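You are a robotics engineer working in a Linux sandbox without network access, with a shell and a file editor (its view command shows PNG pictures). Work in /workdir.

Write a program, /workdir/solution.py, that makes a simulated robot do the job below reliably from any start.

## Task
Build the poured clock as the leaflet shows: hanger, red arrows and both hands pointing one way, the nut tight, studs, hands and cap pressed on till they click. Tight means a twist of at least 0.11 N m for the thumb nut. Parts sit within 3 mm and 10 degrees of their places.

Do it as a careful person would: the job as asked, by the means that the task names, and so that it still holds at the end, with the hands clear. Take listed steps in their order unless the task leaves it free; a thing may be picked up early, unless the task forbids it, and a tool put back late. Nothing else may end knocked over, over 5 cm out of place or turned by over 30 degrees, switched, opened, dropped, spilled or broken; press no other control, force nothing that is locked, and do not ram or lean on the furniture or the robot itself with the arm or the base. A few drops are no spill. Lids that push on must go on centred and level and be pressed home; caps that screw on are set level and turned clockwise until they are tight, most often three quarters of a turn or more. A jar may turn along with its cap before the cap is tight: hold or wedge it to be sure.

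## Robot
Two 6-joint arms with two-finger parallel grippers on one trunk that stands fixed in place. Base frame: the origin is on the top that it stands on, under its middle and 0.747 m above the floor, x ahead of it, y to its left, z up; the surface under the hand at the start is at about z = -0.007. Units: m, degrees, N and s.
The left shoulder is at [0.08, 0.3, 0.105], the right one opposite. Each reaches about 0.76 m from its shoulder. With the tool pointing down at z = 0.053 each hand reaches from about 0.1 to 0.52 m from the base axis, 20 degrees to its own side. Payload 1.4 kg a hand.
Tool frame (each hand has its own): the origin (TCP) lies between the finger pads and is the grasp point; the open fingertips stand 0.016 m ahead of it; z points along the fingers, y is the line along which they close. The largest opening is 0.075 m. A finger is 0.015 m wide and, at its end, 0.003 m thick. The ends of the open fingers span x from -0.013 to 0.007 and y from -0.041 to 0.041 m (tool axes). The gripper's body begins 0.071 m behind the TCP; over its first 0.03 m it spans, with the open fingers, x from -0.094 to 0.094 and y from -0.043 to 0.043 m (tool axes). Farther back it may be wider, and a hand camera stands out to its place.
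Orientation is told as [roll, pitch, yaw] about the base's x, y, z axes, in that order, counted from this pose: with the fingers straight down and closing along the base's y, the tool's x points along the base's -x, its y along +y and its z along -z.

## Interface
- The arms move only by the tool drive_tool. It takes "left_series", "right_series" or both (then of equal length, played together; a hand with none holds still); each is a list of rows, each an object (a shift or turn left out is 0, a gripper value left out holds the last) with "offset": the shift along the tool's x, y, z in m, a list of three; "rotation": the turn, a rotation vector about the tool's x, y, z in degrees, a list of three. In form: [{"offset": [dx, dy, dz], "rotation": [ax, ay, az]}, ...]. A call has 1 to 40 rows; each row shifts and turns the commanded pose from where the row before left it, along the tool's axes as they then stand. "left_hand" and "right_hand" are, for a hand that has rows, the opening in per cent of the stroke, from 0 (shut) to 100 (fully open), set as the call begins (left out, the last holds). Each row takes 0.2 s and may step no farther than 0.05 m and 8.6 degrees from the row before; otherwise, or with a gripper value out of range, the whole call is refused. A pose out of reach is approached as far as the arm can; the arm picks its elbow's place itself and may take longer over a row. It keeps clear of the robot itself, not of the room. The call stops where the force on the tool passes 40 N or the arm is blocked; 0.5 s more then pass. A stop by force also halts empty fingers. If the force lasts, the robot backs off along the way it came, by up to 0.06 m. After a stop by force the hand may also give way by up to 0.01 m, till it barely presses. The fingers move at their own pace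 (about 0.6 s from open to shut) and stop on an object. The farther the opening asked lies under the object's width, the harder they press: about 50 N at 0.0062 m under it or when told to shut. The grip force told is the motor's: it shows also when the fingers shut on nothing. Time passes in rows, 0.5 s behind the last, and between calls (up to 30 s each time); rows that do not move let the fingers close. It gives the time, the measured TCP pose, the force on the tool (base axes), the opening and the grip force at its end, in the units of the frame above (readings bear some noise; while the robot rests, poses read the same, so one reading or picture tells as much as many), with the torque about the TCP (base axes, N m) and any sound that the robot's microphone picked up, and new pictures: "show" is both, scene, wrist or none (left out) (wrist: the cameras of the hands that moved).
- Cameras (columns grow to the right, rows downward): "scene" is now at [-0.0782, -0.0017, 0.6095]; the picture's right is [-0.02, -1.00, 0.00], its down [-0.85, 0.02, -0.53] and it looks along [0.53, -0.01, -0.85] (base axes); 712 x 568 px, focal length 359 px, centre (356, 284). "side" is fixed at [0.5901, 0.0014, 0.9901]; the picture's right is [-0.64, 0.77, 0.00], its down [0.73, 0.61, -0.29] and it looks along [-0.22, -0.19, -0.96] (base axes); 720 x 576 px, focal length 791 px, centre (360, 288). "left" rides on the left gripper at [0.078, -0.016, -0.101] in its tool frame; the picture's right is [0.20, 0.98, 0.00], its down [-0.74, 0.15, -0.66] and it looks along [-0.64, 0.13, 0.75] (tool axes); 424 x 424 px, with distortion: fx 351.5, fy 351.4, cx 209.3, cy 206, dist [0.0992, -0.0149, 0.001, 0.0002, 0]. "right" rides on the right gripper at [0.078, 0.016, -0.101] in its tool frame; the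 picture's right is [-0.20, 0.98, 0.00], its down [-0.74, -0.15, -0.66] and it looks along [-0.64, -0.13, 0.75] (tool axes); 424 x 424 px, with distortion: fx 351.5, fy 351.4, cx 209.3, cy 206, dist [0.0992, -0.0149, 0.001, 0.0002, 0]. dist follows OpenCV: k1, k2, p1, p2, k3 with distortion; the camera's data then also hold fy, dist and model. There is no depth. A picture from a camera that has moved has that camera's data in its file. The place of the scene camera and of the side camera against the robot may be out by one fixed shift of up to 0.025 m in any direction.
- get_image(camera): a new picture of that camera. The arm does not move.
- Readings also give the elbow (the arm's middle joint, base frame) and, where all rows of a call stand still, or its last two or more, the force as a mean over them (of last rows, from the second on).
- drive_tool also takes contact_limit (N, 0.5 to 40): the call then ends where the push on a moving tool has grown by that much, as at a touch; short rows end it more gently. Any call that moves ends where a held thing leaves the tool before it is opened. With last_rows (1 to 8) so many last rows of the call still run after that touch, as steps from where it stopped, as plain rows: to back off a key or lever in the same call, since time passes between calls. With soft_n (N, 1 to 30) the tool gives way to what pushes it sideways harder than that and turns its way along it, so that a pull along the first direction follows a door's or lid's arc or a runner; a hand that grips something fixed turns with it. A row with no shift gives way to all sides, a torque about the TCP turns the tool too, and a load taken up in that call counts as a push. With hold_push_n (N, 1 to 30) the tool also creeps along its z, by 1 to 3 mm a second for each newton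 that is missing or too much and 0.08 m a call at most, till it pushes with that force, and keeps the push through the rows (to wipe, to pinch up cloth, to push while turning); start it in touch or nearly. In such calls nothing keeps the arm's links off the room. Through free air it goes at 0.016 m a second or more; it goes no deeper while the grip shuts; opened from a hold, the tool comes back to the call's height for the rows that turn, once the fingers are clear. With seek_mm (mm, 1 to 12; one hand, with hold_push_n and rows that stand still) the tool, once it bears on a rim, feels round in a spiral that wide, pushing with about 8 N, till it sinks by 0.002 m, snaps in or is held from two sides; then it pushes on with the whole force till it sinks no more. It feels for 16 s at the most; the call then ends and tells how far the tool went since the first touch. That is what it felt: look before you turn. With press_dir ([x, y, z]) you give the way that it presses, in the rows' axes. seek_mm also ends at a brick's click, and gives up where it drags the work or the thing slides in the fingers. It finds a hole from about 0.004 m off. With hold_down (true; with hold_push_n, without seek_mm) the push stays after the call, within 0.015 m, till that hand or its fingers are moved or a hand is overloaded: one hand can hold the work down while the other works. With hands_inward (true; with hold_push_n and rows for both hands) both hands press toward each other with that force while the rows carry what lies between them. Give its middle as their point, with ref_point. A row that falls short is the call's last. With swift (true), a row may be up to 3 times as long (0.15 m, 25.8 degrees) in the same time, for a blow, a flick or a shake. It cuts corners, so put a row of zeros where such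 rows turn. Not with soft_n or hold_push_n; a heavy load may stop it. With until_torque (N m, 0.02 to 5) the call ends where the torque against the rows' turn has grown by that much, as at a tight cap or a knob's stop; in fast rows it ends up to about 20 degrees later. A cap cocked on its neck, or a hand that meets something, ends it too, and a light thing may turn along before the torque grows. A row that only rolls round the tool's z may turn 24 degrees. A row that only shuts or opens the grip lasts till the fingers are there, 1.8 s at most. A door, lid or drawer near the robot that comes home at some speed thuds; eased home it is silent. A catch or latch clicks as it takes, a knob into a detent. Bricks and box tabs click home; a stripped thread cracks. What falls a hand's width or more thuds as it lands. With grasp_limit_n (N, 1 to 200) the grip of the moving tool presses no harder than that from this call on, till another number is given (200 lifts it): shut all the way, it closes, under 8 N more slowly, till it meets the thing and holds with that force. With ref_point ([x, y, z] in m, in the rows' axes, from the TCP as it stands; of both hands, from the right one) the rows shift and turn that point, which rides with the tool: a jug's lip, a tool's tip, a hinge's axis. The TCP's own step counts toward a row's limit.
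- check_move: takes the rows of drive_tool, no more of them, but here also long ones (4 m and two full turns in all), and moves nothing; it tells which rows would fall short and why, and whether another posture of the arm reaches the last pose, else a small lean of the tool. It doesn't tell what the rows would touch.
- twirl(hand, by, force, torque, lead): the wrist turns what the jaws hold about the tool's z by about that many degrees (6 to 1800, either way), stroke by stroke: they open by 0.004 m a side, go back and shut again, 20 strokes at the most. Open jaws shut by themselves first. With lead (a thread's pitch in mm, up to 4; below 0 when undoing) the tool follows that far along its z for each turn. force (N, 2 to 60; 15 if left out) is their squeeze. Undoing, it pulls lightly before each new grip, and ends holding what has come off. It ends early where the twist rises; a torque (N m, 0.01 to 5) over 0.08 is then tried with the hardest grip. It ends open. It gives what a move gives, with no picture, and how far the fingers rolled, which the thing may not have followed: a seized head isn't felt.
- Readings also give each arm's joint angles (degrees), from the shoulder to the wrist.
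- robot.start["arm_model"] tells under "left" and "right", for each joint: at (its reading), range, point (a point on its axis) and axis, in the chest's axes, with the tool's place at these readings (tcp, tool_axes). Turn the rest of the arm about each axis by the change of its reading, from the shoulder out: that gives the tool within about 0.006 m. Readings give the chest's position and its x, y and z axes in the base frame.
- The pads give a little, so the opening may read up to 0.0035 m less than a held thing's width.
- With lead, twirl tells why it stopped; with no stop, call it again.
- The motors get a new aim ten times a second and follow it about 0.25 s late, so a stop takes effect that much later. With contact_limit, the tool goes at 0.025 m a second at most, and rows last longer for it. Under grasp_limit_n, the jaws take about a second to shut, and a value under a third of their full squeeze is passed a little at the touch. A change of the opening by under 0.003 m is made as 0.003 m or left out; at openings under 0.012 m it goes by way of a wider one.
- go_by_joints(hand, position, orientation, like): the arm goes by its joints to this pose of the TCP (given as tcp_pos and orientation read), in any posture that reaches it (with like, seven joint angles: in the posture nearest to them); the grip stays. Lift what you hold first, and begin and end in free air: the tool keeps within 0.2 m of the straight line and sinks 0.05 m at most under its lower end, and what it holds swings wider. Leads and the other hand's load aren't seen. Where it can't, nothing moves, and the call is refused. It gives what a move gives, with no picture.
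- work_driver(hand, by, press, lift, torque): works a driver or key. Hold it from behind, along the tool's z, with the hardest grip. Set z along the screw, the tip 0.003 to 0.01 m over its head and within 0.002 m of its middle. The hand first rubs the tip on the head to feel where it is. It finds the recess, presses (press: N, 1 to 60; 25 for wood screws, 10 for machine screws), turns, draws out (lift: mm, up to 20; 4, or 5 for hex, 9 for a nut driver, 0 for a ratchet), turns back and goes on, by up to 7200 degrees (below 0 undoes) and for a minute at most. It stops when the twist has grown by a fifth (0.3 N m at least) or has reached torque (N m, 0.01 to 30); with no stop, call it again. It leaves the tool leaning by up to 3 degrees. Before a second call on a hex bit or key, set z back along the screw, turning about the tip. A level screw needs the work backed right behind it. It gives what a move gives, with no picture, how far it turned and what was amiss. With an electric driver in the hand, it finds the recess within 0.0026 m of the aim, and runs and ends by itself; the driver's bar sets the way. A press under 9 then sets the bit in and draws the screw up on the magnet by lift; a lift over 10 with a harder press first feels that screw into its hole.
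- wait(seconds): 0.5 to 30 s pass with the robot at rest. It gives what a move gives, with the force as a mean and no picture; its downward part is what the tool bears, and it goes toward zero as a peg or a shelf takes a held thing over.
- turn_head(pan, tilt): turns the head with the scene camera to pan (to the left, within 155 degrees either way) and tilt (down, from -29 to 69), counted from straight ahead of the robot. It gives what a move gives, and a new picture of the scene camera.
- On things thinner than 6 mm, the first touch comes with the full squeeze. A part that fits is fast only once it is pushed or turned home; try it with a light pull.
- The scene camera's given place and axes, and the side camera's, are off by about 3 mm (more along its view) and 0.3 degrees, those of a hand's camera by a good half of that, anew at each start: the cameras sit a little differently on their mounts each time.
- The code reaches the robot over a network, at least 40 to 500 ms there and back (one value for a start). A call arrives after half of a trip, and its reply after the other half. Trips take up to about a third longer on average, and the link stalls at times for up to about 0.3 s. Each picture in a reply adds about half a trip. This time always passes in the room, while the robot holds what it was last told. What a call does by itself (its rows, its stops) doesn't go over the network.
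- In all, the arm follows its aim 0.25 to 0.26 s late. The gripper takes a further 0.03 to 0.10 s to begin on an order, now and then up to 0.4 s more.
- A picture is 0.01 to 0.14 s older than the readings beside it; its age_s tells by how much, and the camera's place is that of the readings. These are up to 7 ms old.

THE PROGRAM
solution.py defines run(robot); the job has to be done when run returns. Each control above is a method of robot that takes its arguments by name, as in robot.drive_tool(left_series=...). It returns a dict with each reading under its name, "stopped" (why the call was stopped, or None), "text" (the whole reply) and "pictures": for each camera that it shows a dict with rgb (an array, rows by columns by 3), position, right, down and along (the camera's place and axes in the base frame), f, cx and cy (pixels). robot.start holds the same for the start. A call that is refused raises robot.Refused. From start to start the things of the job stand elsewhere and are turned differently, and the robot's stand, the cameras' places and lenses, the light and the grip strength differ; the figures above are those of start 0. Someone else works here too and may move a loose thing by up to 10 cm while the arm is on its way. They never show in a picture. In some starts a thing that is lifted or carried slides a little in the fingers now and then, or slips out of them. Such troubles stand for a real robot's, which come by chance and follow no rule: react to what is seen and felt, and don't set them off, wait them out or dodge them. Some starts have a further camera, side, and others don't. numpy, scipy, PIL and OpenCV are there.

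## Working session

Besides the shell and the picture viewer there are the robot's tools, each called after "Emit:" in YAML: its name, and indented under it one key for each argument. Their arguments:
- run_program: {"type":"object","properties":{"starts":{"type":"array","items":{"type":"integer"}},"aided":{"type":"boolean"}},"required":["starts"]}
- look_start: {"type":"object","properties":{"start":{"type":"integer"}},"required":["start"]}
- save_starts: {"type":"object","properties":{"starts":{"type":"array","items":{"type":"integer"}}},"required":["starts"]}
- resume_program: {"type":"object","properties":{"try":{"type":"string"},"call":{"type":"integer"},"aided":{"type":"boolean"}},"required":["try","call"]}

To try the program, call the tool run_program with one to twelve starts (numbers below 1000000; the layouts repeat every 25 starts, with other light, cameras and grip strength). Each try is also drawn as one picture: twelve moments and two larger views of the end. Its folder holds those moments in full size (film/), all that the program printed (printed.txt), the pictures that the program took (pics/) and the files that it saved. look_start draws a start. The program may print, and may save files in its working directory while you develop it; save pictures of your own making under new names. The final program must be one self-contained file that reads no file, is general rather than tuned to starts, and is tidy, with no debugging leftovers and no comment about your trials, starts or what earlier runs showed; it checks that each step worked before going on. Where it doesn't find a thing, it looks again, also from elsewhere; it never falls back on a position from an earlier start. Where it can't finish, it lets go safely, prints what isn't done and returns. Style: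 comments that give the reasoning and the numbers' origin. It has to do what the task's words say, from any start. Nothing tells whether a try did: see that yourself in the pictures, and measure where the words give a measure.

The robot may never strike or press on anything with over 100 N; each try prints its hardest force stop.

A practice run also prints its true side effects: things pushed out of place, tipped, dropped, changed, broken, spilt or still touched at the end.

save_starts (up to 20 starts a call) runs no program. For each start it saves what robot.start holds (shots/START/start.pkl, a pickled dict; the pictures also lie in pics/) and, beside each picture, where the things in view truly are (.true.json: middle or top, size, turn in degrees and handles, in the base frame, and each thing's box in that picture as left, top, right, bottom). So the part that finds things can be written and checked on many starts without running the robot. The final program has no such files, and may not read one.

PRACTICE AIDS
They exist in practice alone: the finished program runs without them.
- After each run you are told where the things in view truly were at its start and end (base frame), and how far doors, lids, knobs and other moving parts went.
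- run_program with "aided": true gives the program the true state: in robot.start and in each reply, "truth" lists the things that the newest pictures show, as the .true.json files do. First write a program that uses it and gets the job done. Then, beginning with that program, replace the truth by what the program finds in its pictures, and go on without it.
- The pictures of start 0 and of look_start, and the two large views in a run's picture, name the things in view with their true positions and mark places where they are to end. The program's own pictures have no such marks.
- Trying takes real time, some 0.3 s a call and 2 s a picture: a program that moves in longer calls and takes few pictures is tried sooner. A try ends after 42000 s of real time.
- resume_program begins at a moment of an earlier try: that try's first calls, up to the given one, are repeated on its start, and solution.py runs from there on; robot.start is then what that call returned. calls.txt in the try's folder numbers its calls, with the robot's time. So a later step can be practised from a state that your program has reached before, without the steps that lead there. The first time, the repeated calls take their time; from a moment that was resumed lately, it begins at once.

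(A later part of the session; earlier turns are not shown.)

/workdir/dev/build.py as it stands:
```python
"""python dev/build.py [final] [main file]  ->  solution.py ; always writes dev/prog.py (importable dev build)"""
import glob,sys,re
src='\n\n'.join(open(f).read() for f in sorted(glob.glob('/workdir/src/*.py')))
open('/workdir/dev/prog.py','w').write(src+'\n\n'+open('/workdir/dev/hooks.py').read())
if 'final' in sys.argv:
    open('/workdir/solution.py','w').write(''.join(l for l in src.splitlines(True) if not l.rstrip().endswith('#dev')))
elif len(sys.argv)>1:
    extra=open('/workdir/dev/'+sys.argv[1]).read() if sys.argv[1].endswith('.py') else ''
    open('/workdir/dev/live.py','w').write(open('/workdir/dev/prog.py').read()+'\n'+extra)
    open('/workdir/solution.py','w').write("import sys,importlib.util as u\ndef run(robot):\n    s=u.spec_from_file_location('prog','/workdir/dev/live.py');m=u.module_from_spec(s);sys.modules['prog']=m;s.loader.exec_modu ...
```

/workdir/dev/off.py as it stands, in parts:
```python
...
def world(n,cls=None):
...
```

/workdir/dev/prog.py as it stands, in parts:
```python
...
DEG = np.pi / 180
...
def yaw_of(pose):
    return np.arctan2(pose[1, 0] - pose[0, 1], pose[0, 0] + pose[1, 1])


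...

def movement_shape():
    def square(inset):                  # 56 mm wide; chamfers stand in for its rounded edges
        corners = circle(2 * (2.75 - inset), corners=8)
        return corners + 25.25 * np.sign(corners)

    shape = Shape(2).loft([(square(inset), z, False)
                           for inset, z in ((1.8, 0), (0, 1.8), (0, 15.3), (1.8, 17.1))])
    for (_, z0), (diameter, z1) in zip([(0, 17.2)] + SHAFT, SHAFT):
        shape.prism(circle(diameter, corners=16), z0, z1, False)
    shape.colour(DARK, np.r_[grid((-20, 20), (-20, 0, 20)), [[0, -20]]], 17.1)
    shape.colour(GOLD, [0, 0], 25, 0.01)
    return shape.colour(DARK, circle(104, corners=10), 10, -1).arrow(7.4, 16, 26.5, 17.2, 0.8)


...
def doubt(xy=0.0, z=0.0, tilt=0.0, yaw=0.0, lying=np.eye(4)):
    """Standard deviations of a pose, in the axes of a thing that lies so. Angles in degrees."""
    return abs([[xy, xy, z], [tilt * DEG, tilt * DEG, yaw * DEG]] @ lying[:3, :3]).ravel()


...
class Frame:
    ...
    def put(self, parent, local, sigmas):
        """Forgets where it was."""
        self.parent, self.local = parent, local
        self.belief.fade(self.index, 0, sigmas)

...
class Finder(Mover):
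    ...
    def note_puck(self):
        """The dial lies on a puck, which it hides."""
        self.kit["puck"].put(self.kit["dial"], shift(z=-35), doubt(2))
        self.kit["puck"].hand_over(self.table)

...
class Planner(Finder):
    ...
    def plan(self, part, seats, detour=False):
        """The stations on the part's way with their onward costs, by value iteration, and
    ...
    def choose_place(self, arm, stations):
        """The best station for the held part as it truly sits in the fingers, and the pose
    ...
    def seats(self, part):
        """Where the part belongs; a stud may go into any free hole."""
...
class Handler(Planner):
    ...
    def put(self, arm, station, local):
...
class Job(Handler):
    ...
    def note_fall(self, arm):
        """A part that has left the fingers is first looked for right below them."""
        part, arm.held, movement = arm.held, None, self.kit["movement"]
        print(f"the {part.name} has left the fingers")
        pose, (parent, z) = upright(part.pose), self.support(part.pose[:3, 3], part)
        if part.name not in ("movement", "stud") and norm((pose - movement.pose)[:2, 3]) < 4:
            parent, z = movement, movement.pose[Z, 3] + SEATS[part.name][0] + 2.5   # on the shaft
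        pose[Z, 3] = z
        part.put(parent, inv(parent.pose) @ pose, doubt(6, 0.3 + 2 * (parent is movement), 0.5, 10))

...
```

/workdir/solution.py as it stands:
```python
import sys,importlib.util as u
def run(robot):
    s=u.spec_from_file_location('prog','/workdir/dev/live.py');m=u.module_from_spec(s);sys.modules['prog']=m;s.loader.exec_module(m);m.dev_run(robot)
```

```bash
cd /workdir/runs; grep -h -B1 "has left the fingers" */printed.txt | grep -v "^--" | sed -e 's/.*stopped in \(row [0-9]*\).*/\1/' | tr '\n' ' ' | sed 's/has left the fingers/;/g' | cut -c1-1500; echo; grep -h "held thing left" */log.txt | grep "^  c" | cut -c1-95; cd ../dev; cat off.py; cat > t_hang.py <<'X'
from off import *
import sys
out=[]
for n in eval(sys.argv[1]):
    try: j=world(n)
    except Exception as e: continue
    if not (j.kit['holder'].parent and j.kit['board'].parent): continue
    if j.kit['dial'].parent: j.note_puck()
    m=j.kit['movement'];s=j.seats(m)[0];m.put(s.parent,s.local,doubt());p=j.kit['hanger'];txt=f'{n}:'
    for hop in range(4):
        st,c,a,g=j.plan(p,j.seats(p))
        if not np.isfinite(c): txt+='X';break
        if hop==0: txt+=f'{c:.0f}'
        p.put(a,inv(g),doubt());a.held=p;s,L=j.choose_place(a,st);a.held=None
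        if s is None: txt+='?';break
        txt+=a.name[0]+('T' if abs(g[1,3])>25 else '')
        if s.is_seat: break
        txt+=f'({yaw_of(L)/DEG:.0f})';p.put(s.parent,L,doubt())
    out.append(txt)
print(*out)
X
python build.py; time ./E t_hang.py "range(25,75)"
```

```text
row 1 the stud ; row 3 the hanger ; 

  c588 r 12r at [ 401.8 -215.4   51.5] lag [-14.8  -5.7 -15.1] F [-2. -0.  1.] op 0.0  stopped 
  c193 l 12r at [203.5 138.   52.2] lag [-0.2  0.3 52.7] F [-1.  1. -1.] op 0.0  stopped in row
"""offline world from the true places"""
from prog import *
from truth import things,start
class Fake:
    def __init__(s,n): s.start=start(n);s.Refused=Exception
    def check_move(s,**k): return {"text":"every"}
def world(n,cls=None):
    j=(cls or globals().get('Job',Planner))(Fake(n));T=things(n);z=[t for t in T if 'holder' in t['name']][0]['foot_top_z'][0]*1e3
    j.make_way_for=lambda a:0;j.table.local=shift(z=z);studs=list(j.studs)
    for t in T:
        for k,th in list(j.kit.items())+[('stud',None)]:
            if t['name'].endswith(k) and k not in ON_BOARD and k!='puck':
                th=th or studs.pop(0);yaw=(t['yaw']-90*(k in KNOBS))*DEG;c=(th.shape.corners.min(0)+th.shape.corners.max(0))/2
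                if k=='board':
                    h=[u for u in T if 'hanger' in u['name']]
                    if h: yaw=h[0]['yaw']*DEG
                th.put(j.table,shift(t['centre'][0]*1e3,t['centre'][1]*1e3,(t['foot_top_z'][0]*1e3-z if k not in KNOBS else 7.6*(t['foot_top_z'][0]*1e3-z>3)))@turn(Z,yaw)@shift(-c[0],-c[1])@resting_poses(th)[round(t.get('tilt',0)/90) if k in KNOBS else 0],doubt())
    B=j.kit['board']
    for t in T:
        for k in ON_BOARD:
            if t['name'].endswith(k) and not B.parent:
                th=j.kit[k];c=(th.shape.corners.min(0)+th.shape.corners.max(0))/2;yaw=t['yaw']*DEG+(np.pi/2 if k in ROUND else 0)
                B.put(j.table,shift(t['centre'][0]*1e3,t['centre'][1]*1e3,18)@turn(Z,yaw)@shift(-c[0],-c[1])@inv(th.local),doubt())
    return j
25:2r 26:2r 27:2l 28:2r 29:3r 30:2r 31:1r 32:2l 33:3l 34:11l(74)lT 35:8r(-106)lT 36:2r 37:9r(-86)lT 38:9r(74)rT 39:3r 40:2r 41:2r 42:2r 43:4r 44:3l 45:2r 46:8r(-106)lT 47:2r 48:8r(-106)lT 49:2r 50:2r 57:2l 59:10l(74)lT 67:X
real	0m18.255s
user	0m17.098s
sys	0m1.031s
```

```bash
cd /workdir/src && wc -l *.py && cat i_planning.py
```

```text
   142 a_base.py
   261 b_shapes.py
   111 c_belief.py
   299 d_vision.py
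   290 e_arm.py
   218 f_world.py
   220 g_motion.py
   256 h_search.py
   323 i_planning.py
   422 j_handling.py
   165 k_job.py
  2707 total
# ------------------------------------------------------------------ choosing grips

# For each part: its width between the pads, and the height on it at which it is held.
HOLDS = {"movement": (56, 10.5), "hanger": (22, -1.2), "rubber washer": (24, -0.3),
         "dial": (5, 2.5), "steel washer": (20, -1), "thumb nut": (22.5, 3), "stud": (12, 11),
         "hour hand": (15, 4.8), "minute hand": (15, 4.8), "cap": (12, 6), "board": (24, 14.5)}
TURNS = turn(Z, np.arange(0, 360, 10) * DEG)
REGRASP = 4                             # the cost of setting a part down to take it anew
ASKEW = np.sin(11 * DEG)                # pads that slant more don't square a part up
FAR = 655                               # from an arm's axis, where the usual grips grow unsure
MOST_PULL = 42                          # the board may end 50 mm out of place
RIM_WAY = 38                            # the fingers come at the dial's rim from this far
RIM_DROP = 9.5                          # and this far over it, to keep the lower one off the table


def gap_for(name):
    """The opening with which the fingers go round a part."""
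    return HOLDS[name][0] + (27 if name == "dial" else 11)


def pinch(height, leans):
    """Tool poses that have a point of the z axis 3.5 mm inside the fingers' lowest corner."""
    point = np.zeros(np.shape(leans) + (6,))
    point[..., X], point[..., Z] = np.clip(1.5 + 3 * np.sin(2 * leans), -0.5, 4), FINGER[0, 0] - 3.5
    tools = leaning(0, leans) @ twist(-point)
    tools[..., Z, 3] += height + 2 * np.cos(leans)
    return tools


def grips(name):
    """Tool poses in a part's axes, and their costs when turned about its axis by TURNS."""
    if name == "dial":
        # It is wider than the stroke, so it is pinched at its rim with the hand on its side.
        # Skewed by over 20 degrees, it has its hole at the very edge of the camera's view.
        skews, sides = grid((-20, 0, 20, 30), (-1, 1)).T
        tools = (shift(-68, 0, 2.5) @ leaning(-skews * sides * DEG, np.pi / 2)
                 @ turn(Z, sides * np.pi / 2))
        return tools, np.outer(((skews - 4) / 25) ** 2 + 7 * (skews > 20), np.ones(len(TURNS)))
    tools = pinch(HOLDS[name][1], np.r_[-40:40:4, 40:66:2] * DEG)
    ways = np.zeros(len(TURNS))
    if name in KNOBS:
        # One that has fallen over is taken and set down with the hand leaning opposite ways.
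        # The fingertips' corners then have to stay within both its side and its end.
        leans = np.outer([-1, 1], np.r_[42:66:3, 70:125:10, 129:151:3, 165]).ravel() * DEG
        over = leaning(0, leans)
        corners = apply(over, np.array([[-4, 0, 16.5], [7, 0, 16.5]]))
        over[:, X, 3] = np.sign(leans) * (5.2 - abs(corners[..., X]).max(1))
        over[:, Z, 3] = np.where(abs(leans) < 95 * DEG, HOLDS[name][1] - 4.5 - corners[..., Z].min(1),
                                 SHAPES[name].corners[:, Z].max() - 1 - corners[..., Z].max(1))
        return np.r_[tools, over], np.repeat([0, 2], [len(tools), len(over)])[:, None] + ways
    if name == "movement":
        ways[np.arange(len(TURNS)) % 9 > 0] = np.inf
    elif name == "hanger":              # by its edges, beside the hole or clear of the movement
        ways[1:] = np.inf
        places = [shift(y=y) @ TURNS[way] for y in (4, 41) for way in (9, 27)]
        return (np.concatenate([place @ tools for place in places]),
                np.repeat([0, 0, 1.5, 1.5], len(tools))[:, None] + ways)
    elif name.endswith("hand"):         # one finger would stand over the blade
        ways = 1.2 * (abs(TURNS[:, 0, 0]) > 0.6)
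    return tools, np.tile(ways, (len(tools), 1))


def rim_tip(angle):
    return shift(-75) @ turn(Y, angle) @ shift(75, 0, RIM_DROP)


def attitudes(name, taking):
    """How a grip may be tipped against a part that lies free, with the costs."""
    if name == "dial":                  # so steep that the gripper's body clears the table
        return [(rim_tip(angle), (2 * angle) ** 4) for angle in DEG * np.arange(13, 36, 3)]
    options, middle = [(np.eye(4), 0)], HOLDS[name][1]
    if taking and middle < 3.5:         # off its pedestal, the fingers can't reach below it
        options.append((shift(z=3.5 - middle), 14 if middle < -0.5 else 6))
    if taking and name in PRESSED + ("thumb nut",):
        # Rolled, the hand reaches farther, but may have to take the part anew.
        options += [(shift(z=middle + (angle / 32) ** 2) @ turn(X, angle * DEG) @ shift(z=-middle),
                     3 + (angle / 12) ** 2 + REGRASP * (abs(angle) > 8))
                    for angle in ((-8, 8) if name in KNOBS else np.r_[-44:-7:6, 8:45:6])]
    return options


def on_blade(part, tools):
    """Whether an open finger would stand on the blade of a clock hand."""
    if not part.name.endswith("hand"):
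        return False
    x, y, z = np.moveaxis(apply(tools, finger_points(gap_for(part.name))[:24]), -1, 0)
    return ((abs(x) < 8) & (y > 6) & (z < 1.8)).any(-1)


def topples(lying):
    """A knob that is to lie on its side may be let go of on its edge; it settles by itself."""
    return [(inv(lying) @ shift(z=6 + abs(angle) / 10) @ turn(Y, angle * DEG) @ shift(z=-6) @ lying,
             abs(angle) / 12) for angle in range(-24, 25, 12)]


class Station:
    """A place where a part is taken up or set down, turned by any of TURNS. The part has to
    go straight up or down below the height top, and is let go of under the height end;
    the hand makes for the height aim."""

    def __init__(self, parent, local, tips, top=0.0, end=1.2, aim=-2.0, lying=np.eye(4)):
        self.parent, self.local, self.lying = parent, local, lying
        self.top, self.end, self.aim = top, end, aim
        self.tips, self.tip_costs = (np.array(each) for each in zip(*tips))
        self.poses = local @ TURNS @ lying
        # The hand's heading for [way of the grip, turn of the part].
        steps = np.arange(len(TURNS))
        self.heading = (steps[:, None] * (lying[Z, Z] > 0.5) + steps) % len(TURNS)
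        self.barred = np.zeros(len(TURNS))          # inf where the part can't lie so
        self.onward = np.zeros(len(TURNS))          # the cost of the rest of its way
        self.is_seat = False


class Planner(Finder):
    def awkwardness(self, arm, relief, tools, gap, lift, spare=3 * DEG):
        """Cost of working at these tool poses and up to lift over them; inf if impossible."""
        flat = tools.reshape(-1, 4, 4)
        cost = np.full(len(flat), np.inf)
        # Where the camera or the gripper's back would be under the table, nothing else counts.
        backs = apply(flat, np.array([[100, 0, -90], [-93, 0, -71]]))[..., Z].min(1)
        some = np.flatnonzero(backs > self.table.pose[Z, 3])
        joints = arm.joints_at(np.array([flat[some], raised(flat[some], lift)]))
        room = np.minimum(joint_room(joints), np.nan_to_num(joints[..., 2]) - STRAIGHT).min(0)
        fine = room > spare
        if fine.any():
            flat, joints, room = flat[some[fine]], joints[0, fine], room[fine]
            crowding = relief.crowding(arm, flat, gap)
            cost[some[fine]] = (np.where(crowding >= BLOCKED, np.inf, 0.7 * crowding)
                                + 4 * np.exp((STRAIGHT - joints[:, 2]) / (16 * DEG))
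                                + 2 * np.exp(-room / (5 * DEG)) + 0.1 * (joints[:, 4:] ** 2).sum(1)
                                + 2 * (1 + flat[:, Z, Z]))
        return cost.reshape(tools.shape[:-2])

    def station_costs(self, arm, relief, part, station, tools, spare=3 * DEG):
        """Costs of the grips at a station as [grip, heading, tip]."""
        low = (station.end if station.top else 0) + 2.5 * (part is arm.held)
        tools = raised(station.parent.pose @ station.poses[:, None] @ station.tips
                       @ tools[:, None, None], low)
        gap = gap_for(part.name)
        cost = self.awkwardness(arm, relief, tools, gap, station.top + 10 - low, spare)
        if part.name == "dial":
            cost = np.maximum(cost, self.awkwardness(arm, relief, tools @ shift(z=-RIM_WAY),
                                                     gap, 20, spare))
        if station.is_seat and part.name in PRESSED:
            camera = (tools @ arm.camera.local)[..., :3, 3]
            # To press, the soft wrist is aimed far inward, where the camera would meet the foot.
            cost += np.interp(norm(camera[..., :2] - arm.axis, axis=-1), (120, 190), (4, 0))
            if part.name == "stud":     # from low down, the dial's holes can't be seen
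                cost += np.interp(camera[..., Z] - station.parent.middle[Z], (0, 35), (3, 0))
        return cost + station.tip_costs

    def station_of(self, part):
        """Where the part is now."""
        top = 50 if part.name == "dial" else 0 if part.root is part else 7
        on_movement = part.within(self.kit["movement"])[:3, 3]
        if part.name != "movement" and norm(on_movement[:2]) < 6:
            top = SHAFT[-1][1] - on_movement[Z]
        return Station(part, np.eye(4), attitudes(part.name, True), top, 0)

    def free_spots(self, part):
        """Clear places on the table: between the arms, and in easy reach of each."""
        relief, floor = self.relief(self.arms[0], [part]), self.table.pose[Z, 3]
        room = Relief.CELL * cv2.distanceTransform(np.uint8(relief.heights[0] < floor + 1),
                                                   cv2.DIST_L2, 5)[::5, ::5]
        points = Relief.ORIGIN + 5 * Relief.CELL * np.argwhere(room >= 0)
        room = room.ravel() - norm(part.shape.corners[:, :2], axis=1).max()
        merit, spots = np.where(room > 15, np.minimum(room, 80), -np.inf), []
        for wish in [(280, 0)] * 2 + [(330, 330), (330, -330)] * 2:
            best = np.argmax(merit - 0.25 * norm(points - wish, axis=1))
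            spots.append(points[best])
            merit[norm(points - points[best], axis=1) < 110] = -np.inf
        return spots

    def rests(self, part, seat):
        """Where the part can be set down on its way, to be taken with another grip or hand."""
        tips = attitudes(part.name, False)
        if part.name == "dial":
            return [Station(self.table, raised(self.kit["puck"].within(self.table), 35), tips, 0, 3)]
        if part.name == "hanger":       # it can't be taken off the table, and won't lie on a post
            rest = Station(seat.parent, seat.local, tips, seat.top, seat.end, seat.aim)
            rest.barred[abs(TURNS[:, 0, :2]).max(1) < 0.9] = np.inf
            return [rest]
        if part.name.endswith("washer"):
            return [Station(self.kit["board"], shift(*ON_BOARD[part.name][:2], 18), tips, 7, 3, 0)]
        ways = resting_poses(part)[:1 if tilt_of(part.pose) < 0.7 and part.root.parent is self.table else 2]
        ways = [(ways[0], tips)] + [(lying, topples(lying)) for way in ways[1:]
                                    for lying in (way, way @ turn(Z, np.pi))]
        return [Station(self.table, shift(*spot), tips, lying=lying)
                for spot in self.free_spots(part) for lying, tips in ways]

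    def plan(self, part, seats, detour=False):
        """The stations on the part's way with their onward costs, by value iteration, and
        the best first grip as its cost, its arm and its pose in the part's axes."""
        tools, own = grips(part.name)
        reliefs = [self.relief(arm, [part]) for arm in self.arms]

        def costs(station):             # [arm, grip, heading, tip]
            return np.array([self.station_costs(arm, relief, part, station, tools)
                             for arm, relief in zip(self.arms, reliefs)])

        def carried():                  # [arm, grip, way]
            return own + np.min([(table + station.onward).min(-1)
                                 for station, table in tables.items()], 0)

        here = self.station_of(part)
        poses = TURNS[:, None] @ here.tips @ tools[:, None, None]
        first = costs(here) + np.where(on_blade(part, poses), np.inf, 0)
        tables = {seat: costs(seat).min(-1)[..., seat.heading] for seat in seats}
        if detour or (first + carried()[..., None]).min() > first.min() + REGRASP + 4:
            rests = self.rests(part, seats[0])
            for rest in rests:
                rest.onward[:] = np.inf
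                tables[rest] = costs(rest).min(-1)[..., rest.heading]
            for _ in range(3):
                onward = REGRASP + carried()[..., None]
                for rest in rests:
                    rest.onward = rest.barred + (tables[rest] + onward).min((0, 1, 2))
        total = first + carried()[..., None]

        def likeness(pose):
            return np.exp(-(norm(poses[..., :3, :3] - pose[:3, :3], axis=(3, 4)) / 0.4) ** 2)

        for arm, tool in self.failed:
            total[self.arms.index(arm)] += 3 * likeness(inv(part.pose) @ tool)
        for tries in range(200):        # near the robot, its own check has the last word
            side, grip, way, tip = np.unravel_index(total.argmin(), total.shape)
            arm, tool = self.arms[side], part.pose @ poses[grip, way, tip]
            if total.min() == np.inf or isinstance(part.parent, Arm):
                break
            self.make_way_for(arm)
            around = [shift(*step) for step in circle(12 if tries < 20 else 4, corners=4)] + [shift(z=11)]
            before = shift(z=-RIM_WAY * (part.name == "dial"))
            if arm.allows(arm.joints_at(np.r_[[tool @ before], around @ tool])):
                break
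            if arm.opening > gap_for(part.name) + 4:    # the check goes by the present opening
                arm.set_opening(gap_for(part.name))
                continue
            total[side] += likeness(poses[grip, way, tip])
            total[side, grip, way, tip] = np.inf
        if total.min() == np.inf and len(tables) == len(seats):
            return self.plan(part, seats, detour=True)
        log("plan", part.name, self.arms[side].name, "lean", round(tilt_of(tools[grip] @ DOWN) / DEG), "way", way, "tip", tip, "cost", total.min().round(1), "pick", first.min().round(1), len(tables), "stations")  #dev
        return list(tables), total.min(), arm, inv(part.pose) @ tool

    def plan_scoop(self, knob):
        """Far out, the camera looks so flatly that it tells a knob's distance poorly, and the
        hand may have to roll to reach it. So the knob is taken like a ball, however it lies, with
        the lower finger down at its foot. Gives the arm and the grip, if there is one."""
        rolls, leans = grid(np.arange(-45, 46, 3), np.arange(-42, 58, 3)).T * DEG
        middle = apply(knob.pose, np.array([[0, 0, 9 if knob.name == "stud" else 5]]))[0]
        tools = shift(*middle) @ turn(Z, np.c_[0:360:6] * DEG) @ turn(X, rolls) @ pinch(0, leans)
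        gap, foot = gap_for(knob.name), apply(knob.pose, knob.shape.corners)[:, Z].min()
        rise = foot + 1.3 - apply(tools, finger_points(gap)[:12])[..., Z].min(-1)
        tools[..., Z, 3] += rise
        # The pads widen backward, so too far is better than too short.
        tools[..., :2, 3] += tools[..., :2, Z] * np.clip(1 - rise / 2, 1, 3)[..., None]
        own = (rolls / (12 * DEG)) ** 2 + rise + 3 * abs(tools[..., :3, Y] @ knob.pose[:3, Z])
        costs = np.array([own + self.awkwardness(arm, self.relief(arm, [knob]), tools, gap, 10)
                          for arm in self.arms])
        side, way, tip = np.unravel_index(costs.argmin(), costs.shape)
        log("plan scoop", rolls[tip] / DEG, leans[tip] / DEG, rise[way, tip].round(1), costs.min().round(1))  #dev
        return costs.min() < np.inf and (self.arms[side], inv(knob.pose) @ tools[way, tip])

    def plan_pull(self, part):
        """The arm, its grip on the board's middle bar, and the clear way along the table that
        brings a part on the board nearest to it."""
        board = self.kit["board"]
        arm = min(self.arms, key=lambda arm: norm(part.pose[:2, 3] - arm.axis))
        inward = arm.axis - part.pose[:2, 3]
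        others = self.relief(arm, [thing for thing in self.things if thing.root is board])
        top = apply(board.pose, at_height(grid(range(-90, 91, 10), range(-110, 111, 10)), 6))
        lengths, angles = grid(np.linspace(0, MOST_PULL, 6), np.arange(-60, 61, 15) * DEG).T
        ways = lengths[:, None] * turn(Z, angles + np.arctan2(inward[Y], inward[X]))[:, :3, X]
        touching = top[:, Z] < others.height(top + ways[:, None], 1)
        gains = lengths * np.cos(angles) * (touching <= touching[0]).all(1)
        way = ways[gains.argmax()]
        grips = np.concatenate([shift(x, -30) @ TURNS[side] @ pinch(14.5, np.r_[-40:60:4] * DEG)
                                for x in (-60, -20, 20, 60) for side in (0, 18)])
        tools, gap = board.pose @ grips, gap_for(board.name)
        cost = (self.awkwardness(arm, self.relief(arm), tools, gap, 15)
                + self.awkwardness(arm, others, shift(*way) @ tools, gap, 15))
        log("plan pull", way, gains.max(), cost.min())  #dev
        return gains.max() > 10 and cost.min() < np.inf and (arm, grips[cost.argmin()], way)

    def choose_place(self, arm, stations):
        """The best station for the held part as it truly sits in the fingers, and the pose
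        in the axes of the station's parent to which it is brought."""
        part = arm.held
        grip, relief = inv(part.within(arm)), self.relief(arm)
        ahead = -grip[:2, 3] if part.name == "dial" else [grip[Y, Y], -grip[X, Y]]
        way = round(np.arctan2(ahead[Y], ahead[X]) / (10 * DEG)) % len(TURNS)
        askew = part.name != "dial" and abs(grip[Z, Y]) > ASKEW
        best = np.inf, None, None
        for station in stations:
            if askew and station.is_seat:
                continue
            heading = station.heading[way]
            cost = station.onward[:, None] + self.station_costs(
                arm, relief, part, station, (TURNS[-way] @ grip)[None], 0.3 * DEG)[0, heading]
            step, tip = np.unravel_index(cost.argmin(), cost.shape)
            if cost.min() < best[0]:
                best = (cost.min(), station,
                        station.poses[heading[step]] @ station.tips[tip] @ TURNS[-way])
        return best[1:]

    def seats(self, part):
        """Where the part belongs; a stud may go into any free hole."""
        z, *heights = SEATS[part.name]
        level = [(turn(Y, 10 * DEG * (part.name == "dial")), 0)]    # as tipped as its hole allows
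        if part.name == "movement":
            seats = [Station(self.kit["holder"], shift(z=z), level, 6.2, *heights)]
        elif part.name == "stud":
            taken = [stud.local[:2, 3] for stud in self.studs if stud in self.done]
            seats = [Station(self.kit["dial"], hole, level, 4.6, *heights) for hole in raised(HOLES, z)
                     if all(norm(hole[:2, 3] - other) > 10 for other in taken)]
        else:
            # Screwing the nut down drags these two clockwise by a few degrees.
            ahead = turn(Z, {"hanger": 4, "dial": 3}.get(part.name, 0) * DEG)
            seats = [Station(self.kit["movement"], shift(z=z) @ ahead, level, SHAFT[-1][1] - z, *heights)]
        for seat in seats:
            seat.is_seat = True
            seat.onward[1:] = 0 if part.name in ROUND else np.inf
        return seats
```

```bash
cd /workdir/src && grep -n -i "hanger" *.py | cut -c1-170; cat ../dev/t_hang.py
```

```text
b_shapes.py:127:    for name in ("hanger", "rubber washer", "steel washer", "thumb nut"):
b_shapes.py:171:def hanger_shape():
b_shapes.py:226:ON_BOARD = {"hanger": (-60, 30, 0), "rubber washer": (-60, -85, 0),
b_shapes.py:231:    "movement": movement_shape(), "leaflet": leaflet_shape(), "hanger": hanger_shape(),
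b_shapes.py:247:SEATS = {"movement": (12, 2.5, -2), "hanger": (17.1, 9, 4.5), "rubber washer": (18.3, 11, 5),
f_world.py:86:            mirrors = thing.name in ("hanger", "steel washer")     # these take on any colour
i_planning.py:4:HOLDS = {"movement": (56, 10.5), "hanger": (22, -1.2), "rubber washer": (24, -0.3),
i_planning.py:53:    elif name == "hanger":              # by its edges, beside the hole or clear of the movement
i_planning.py:179:        if part.name == "hanger":       # it can't be taken off the table, and won't lie on a post
i_planning.py:318:            ahead = turn(Z, {"hanger": 4, "dial": 3}.get(part.name, 0) * DEG)
j_handling.py:88:        across, middle = local[Y, :3], np.array([*grip[:2, 3] * (part.name == "hanger"),
j_handling.py:90:        face = np.round(across) if part.name in ("movement", "hanger") else across * [1, 1, 0]
from off import *
import sys
out=[]
for n in eval(sys.argv[1]):
    try: j=world(n)
    except Exception as e: continue
    if not (j.kit['holder'].parent and j.kit['board'].parent): continue
    if j.kit['dial'].parent: j.note_puck()
    m=j.kit['movement'];s=j.seats(m)[0];m.put(s.parent,s.local,doubt());p=j.kit['hanger'];txt=f'{n}:'
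    for hop in range(4):
        st,c,a,g=j.plan(p,j.seats(p))
        if not np.isfinite(c): txt+='X';break
        if hop==0: txt+=f'{c:.0f}'
        p.put(a,inv(g),doubt());a.held=p;s,L=j.choose_place(a,st);a.held=None
        if s is None: txt+='?';break
        txt+=a.name[0]+('T' if abs(g[1,3])>25 else '')
        if s.is_seat: break
        txt+=f'({yaw_of(L)/DEG:.0f})';p.put(s.parent,L,doubt())
    out.append(txt)
print(*out)
```

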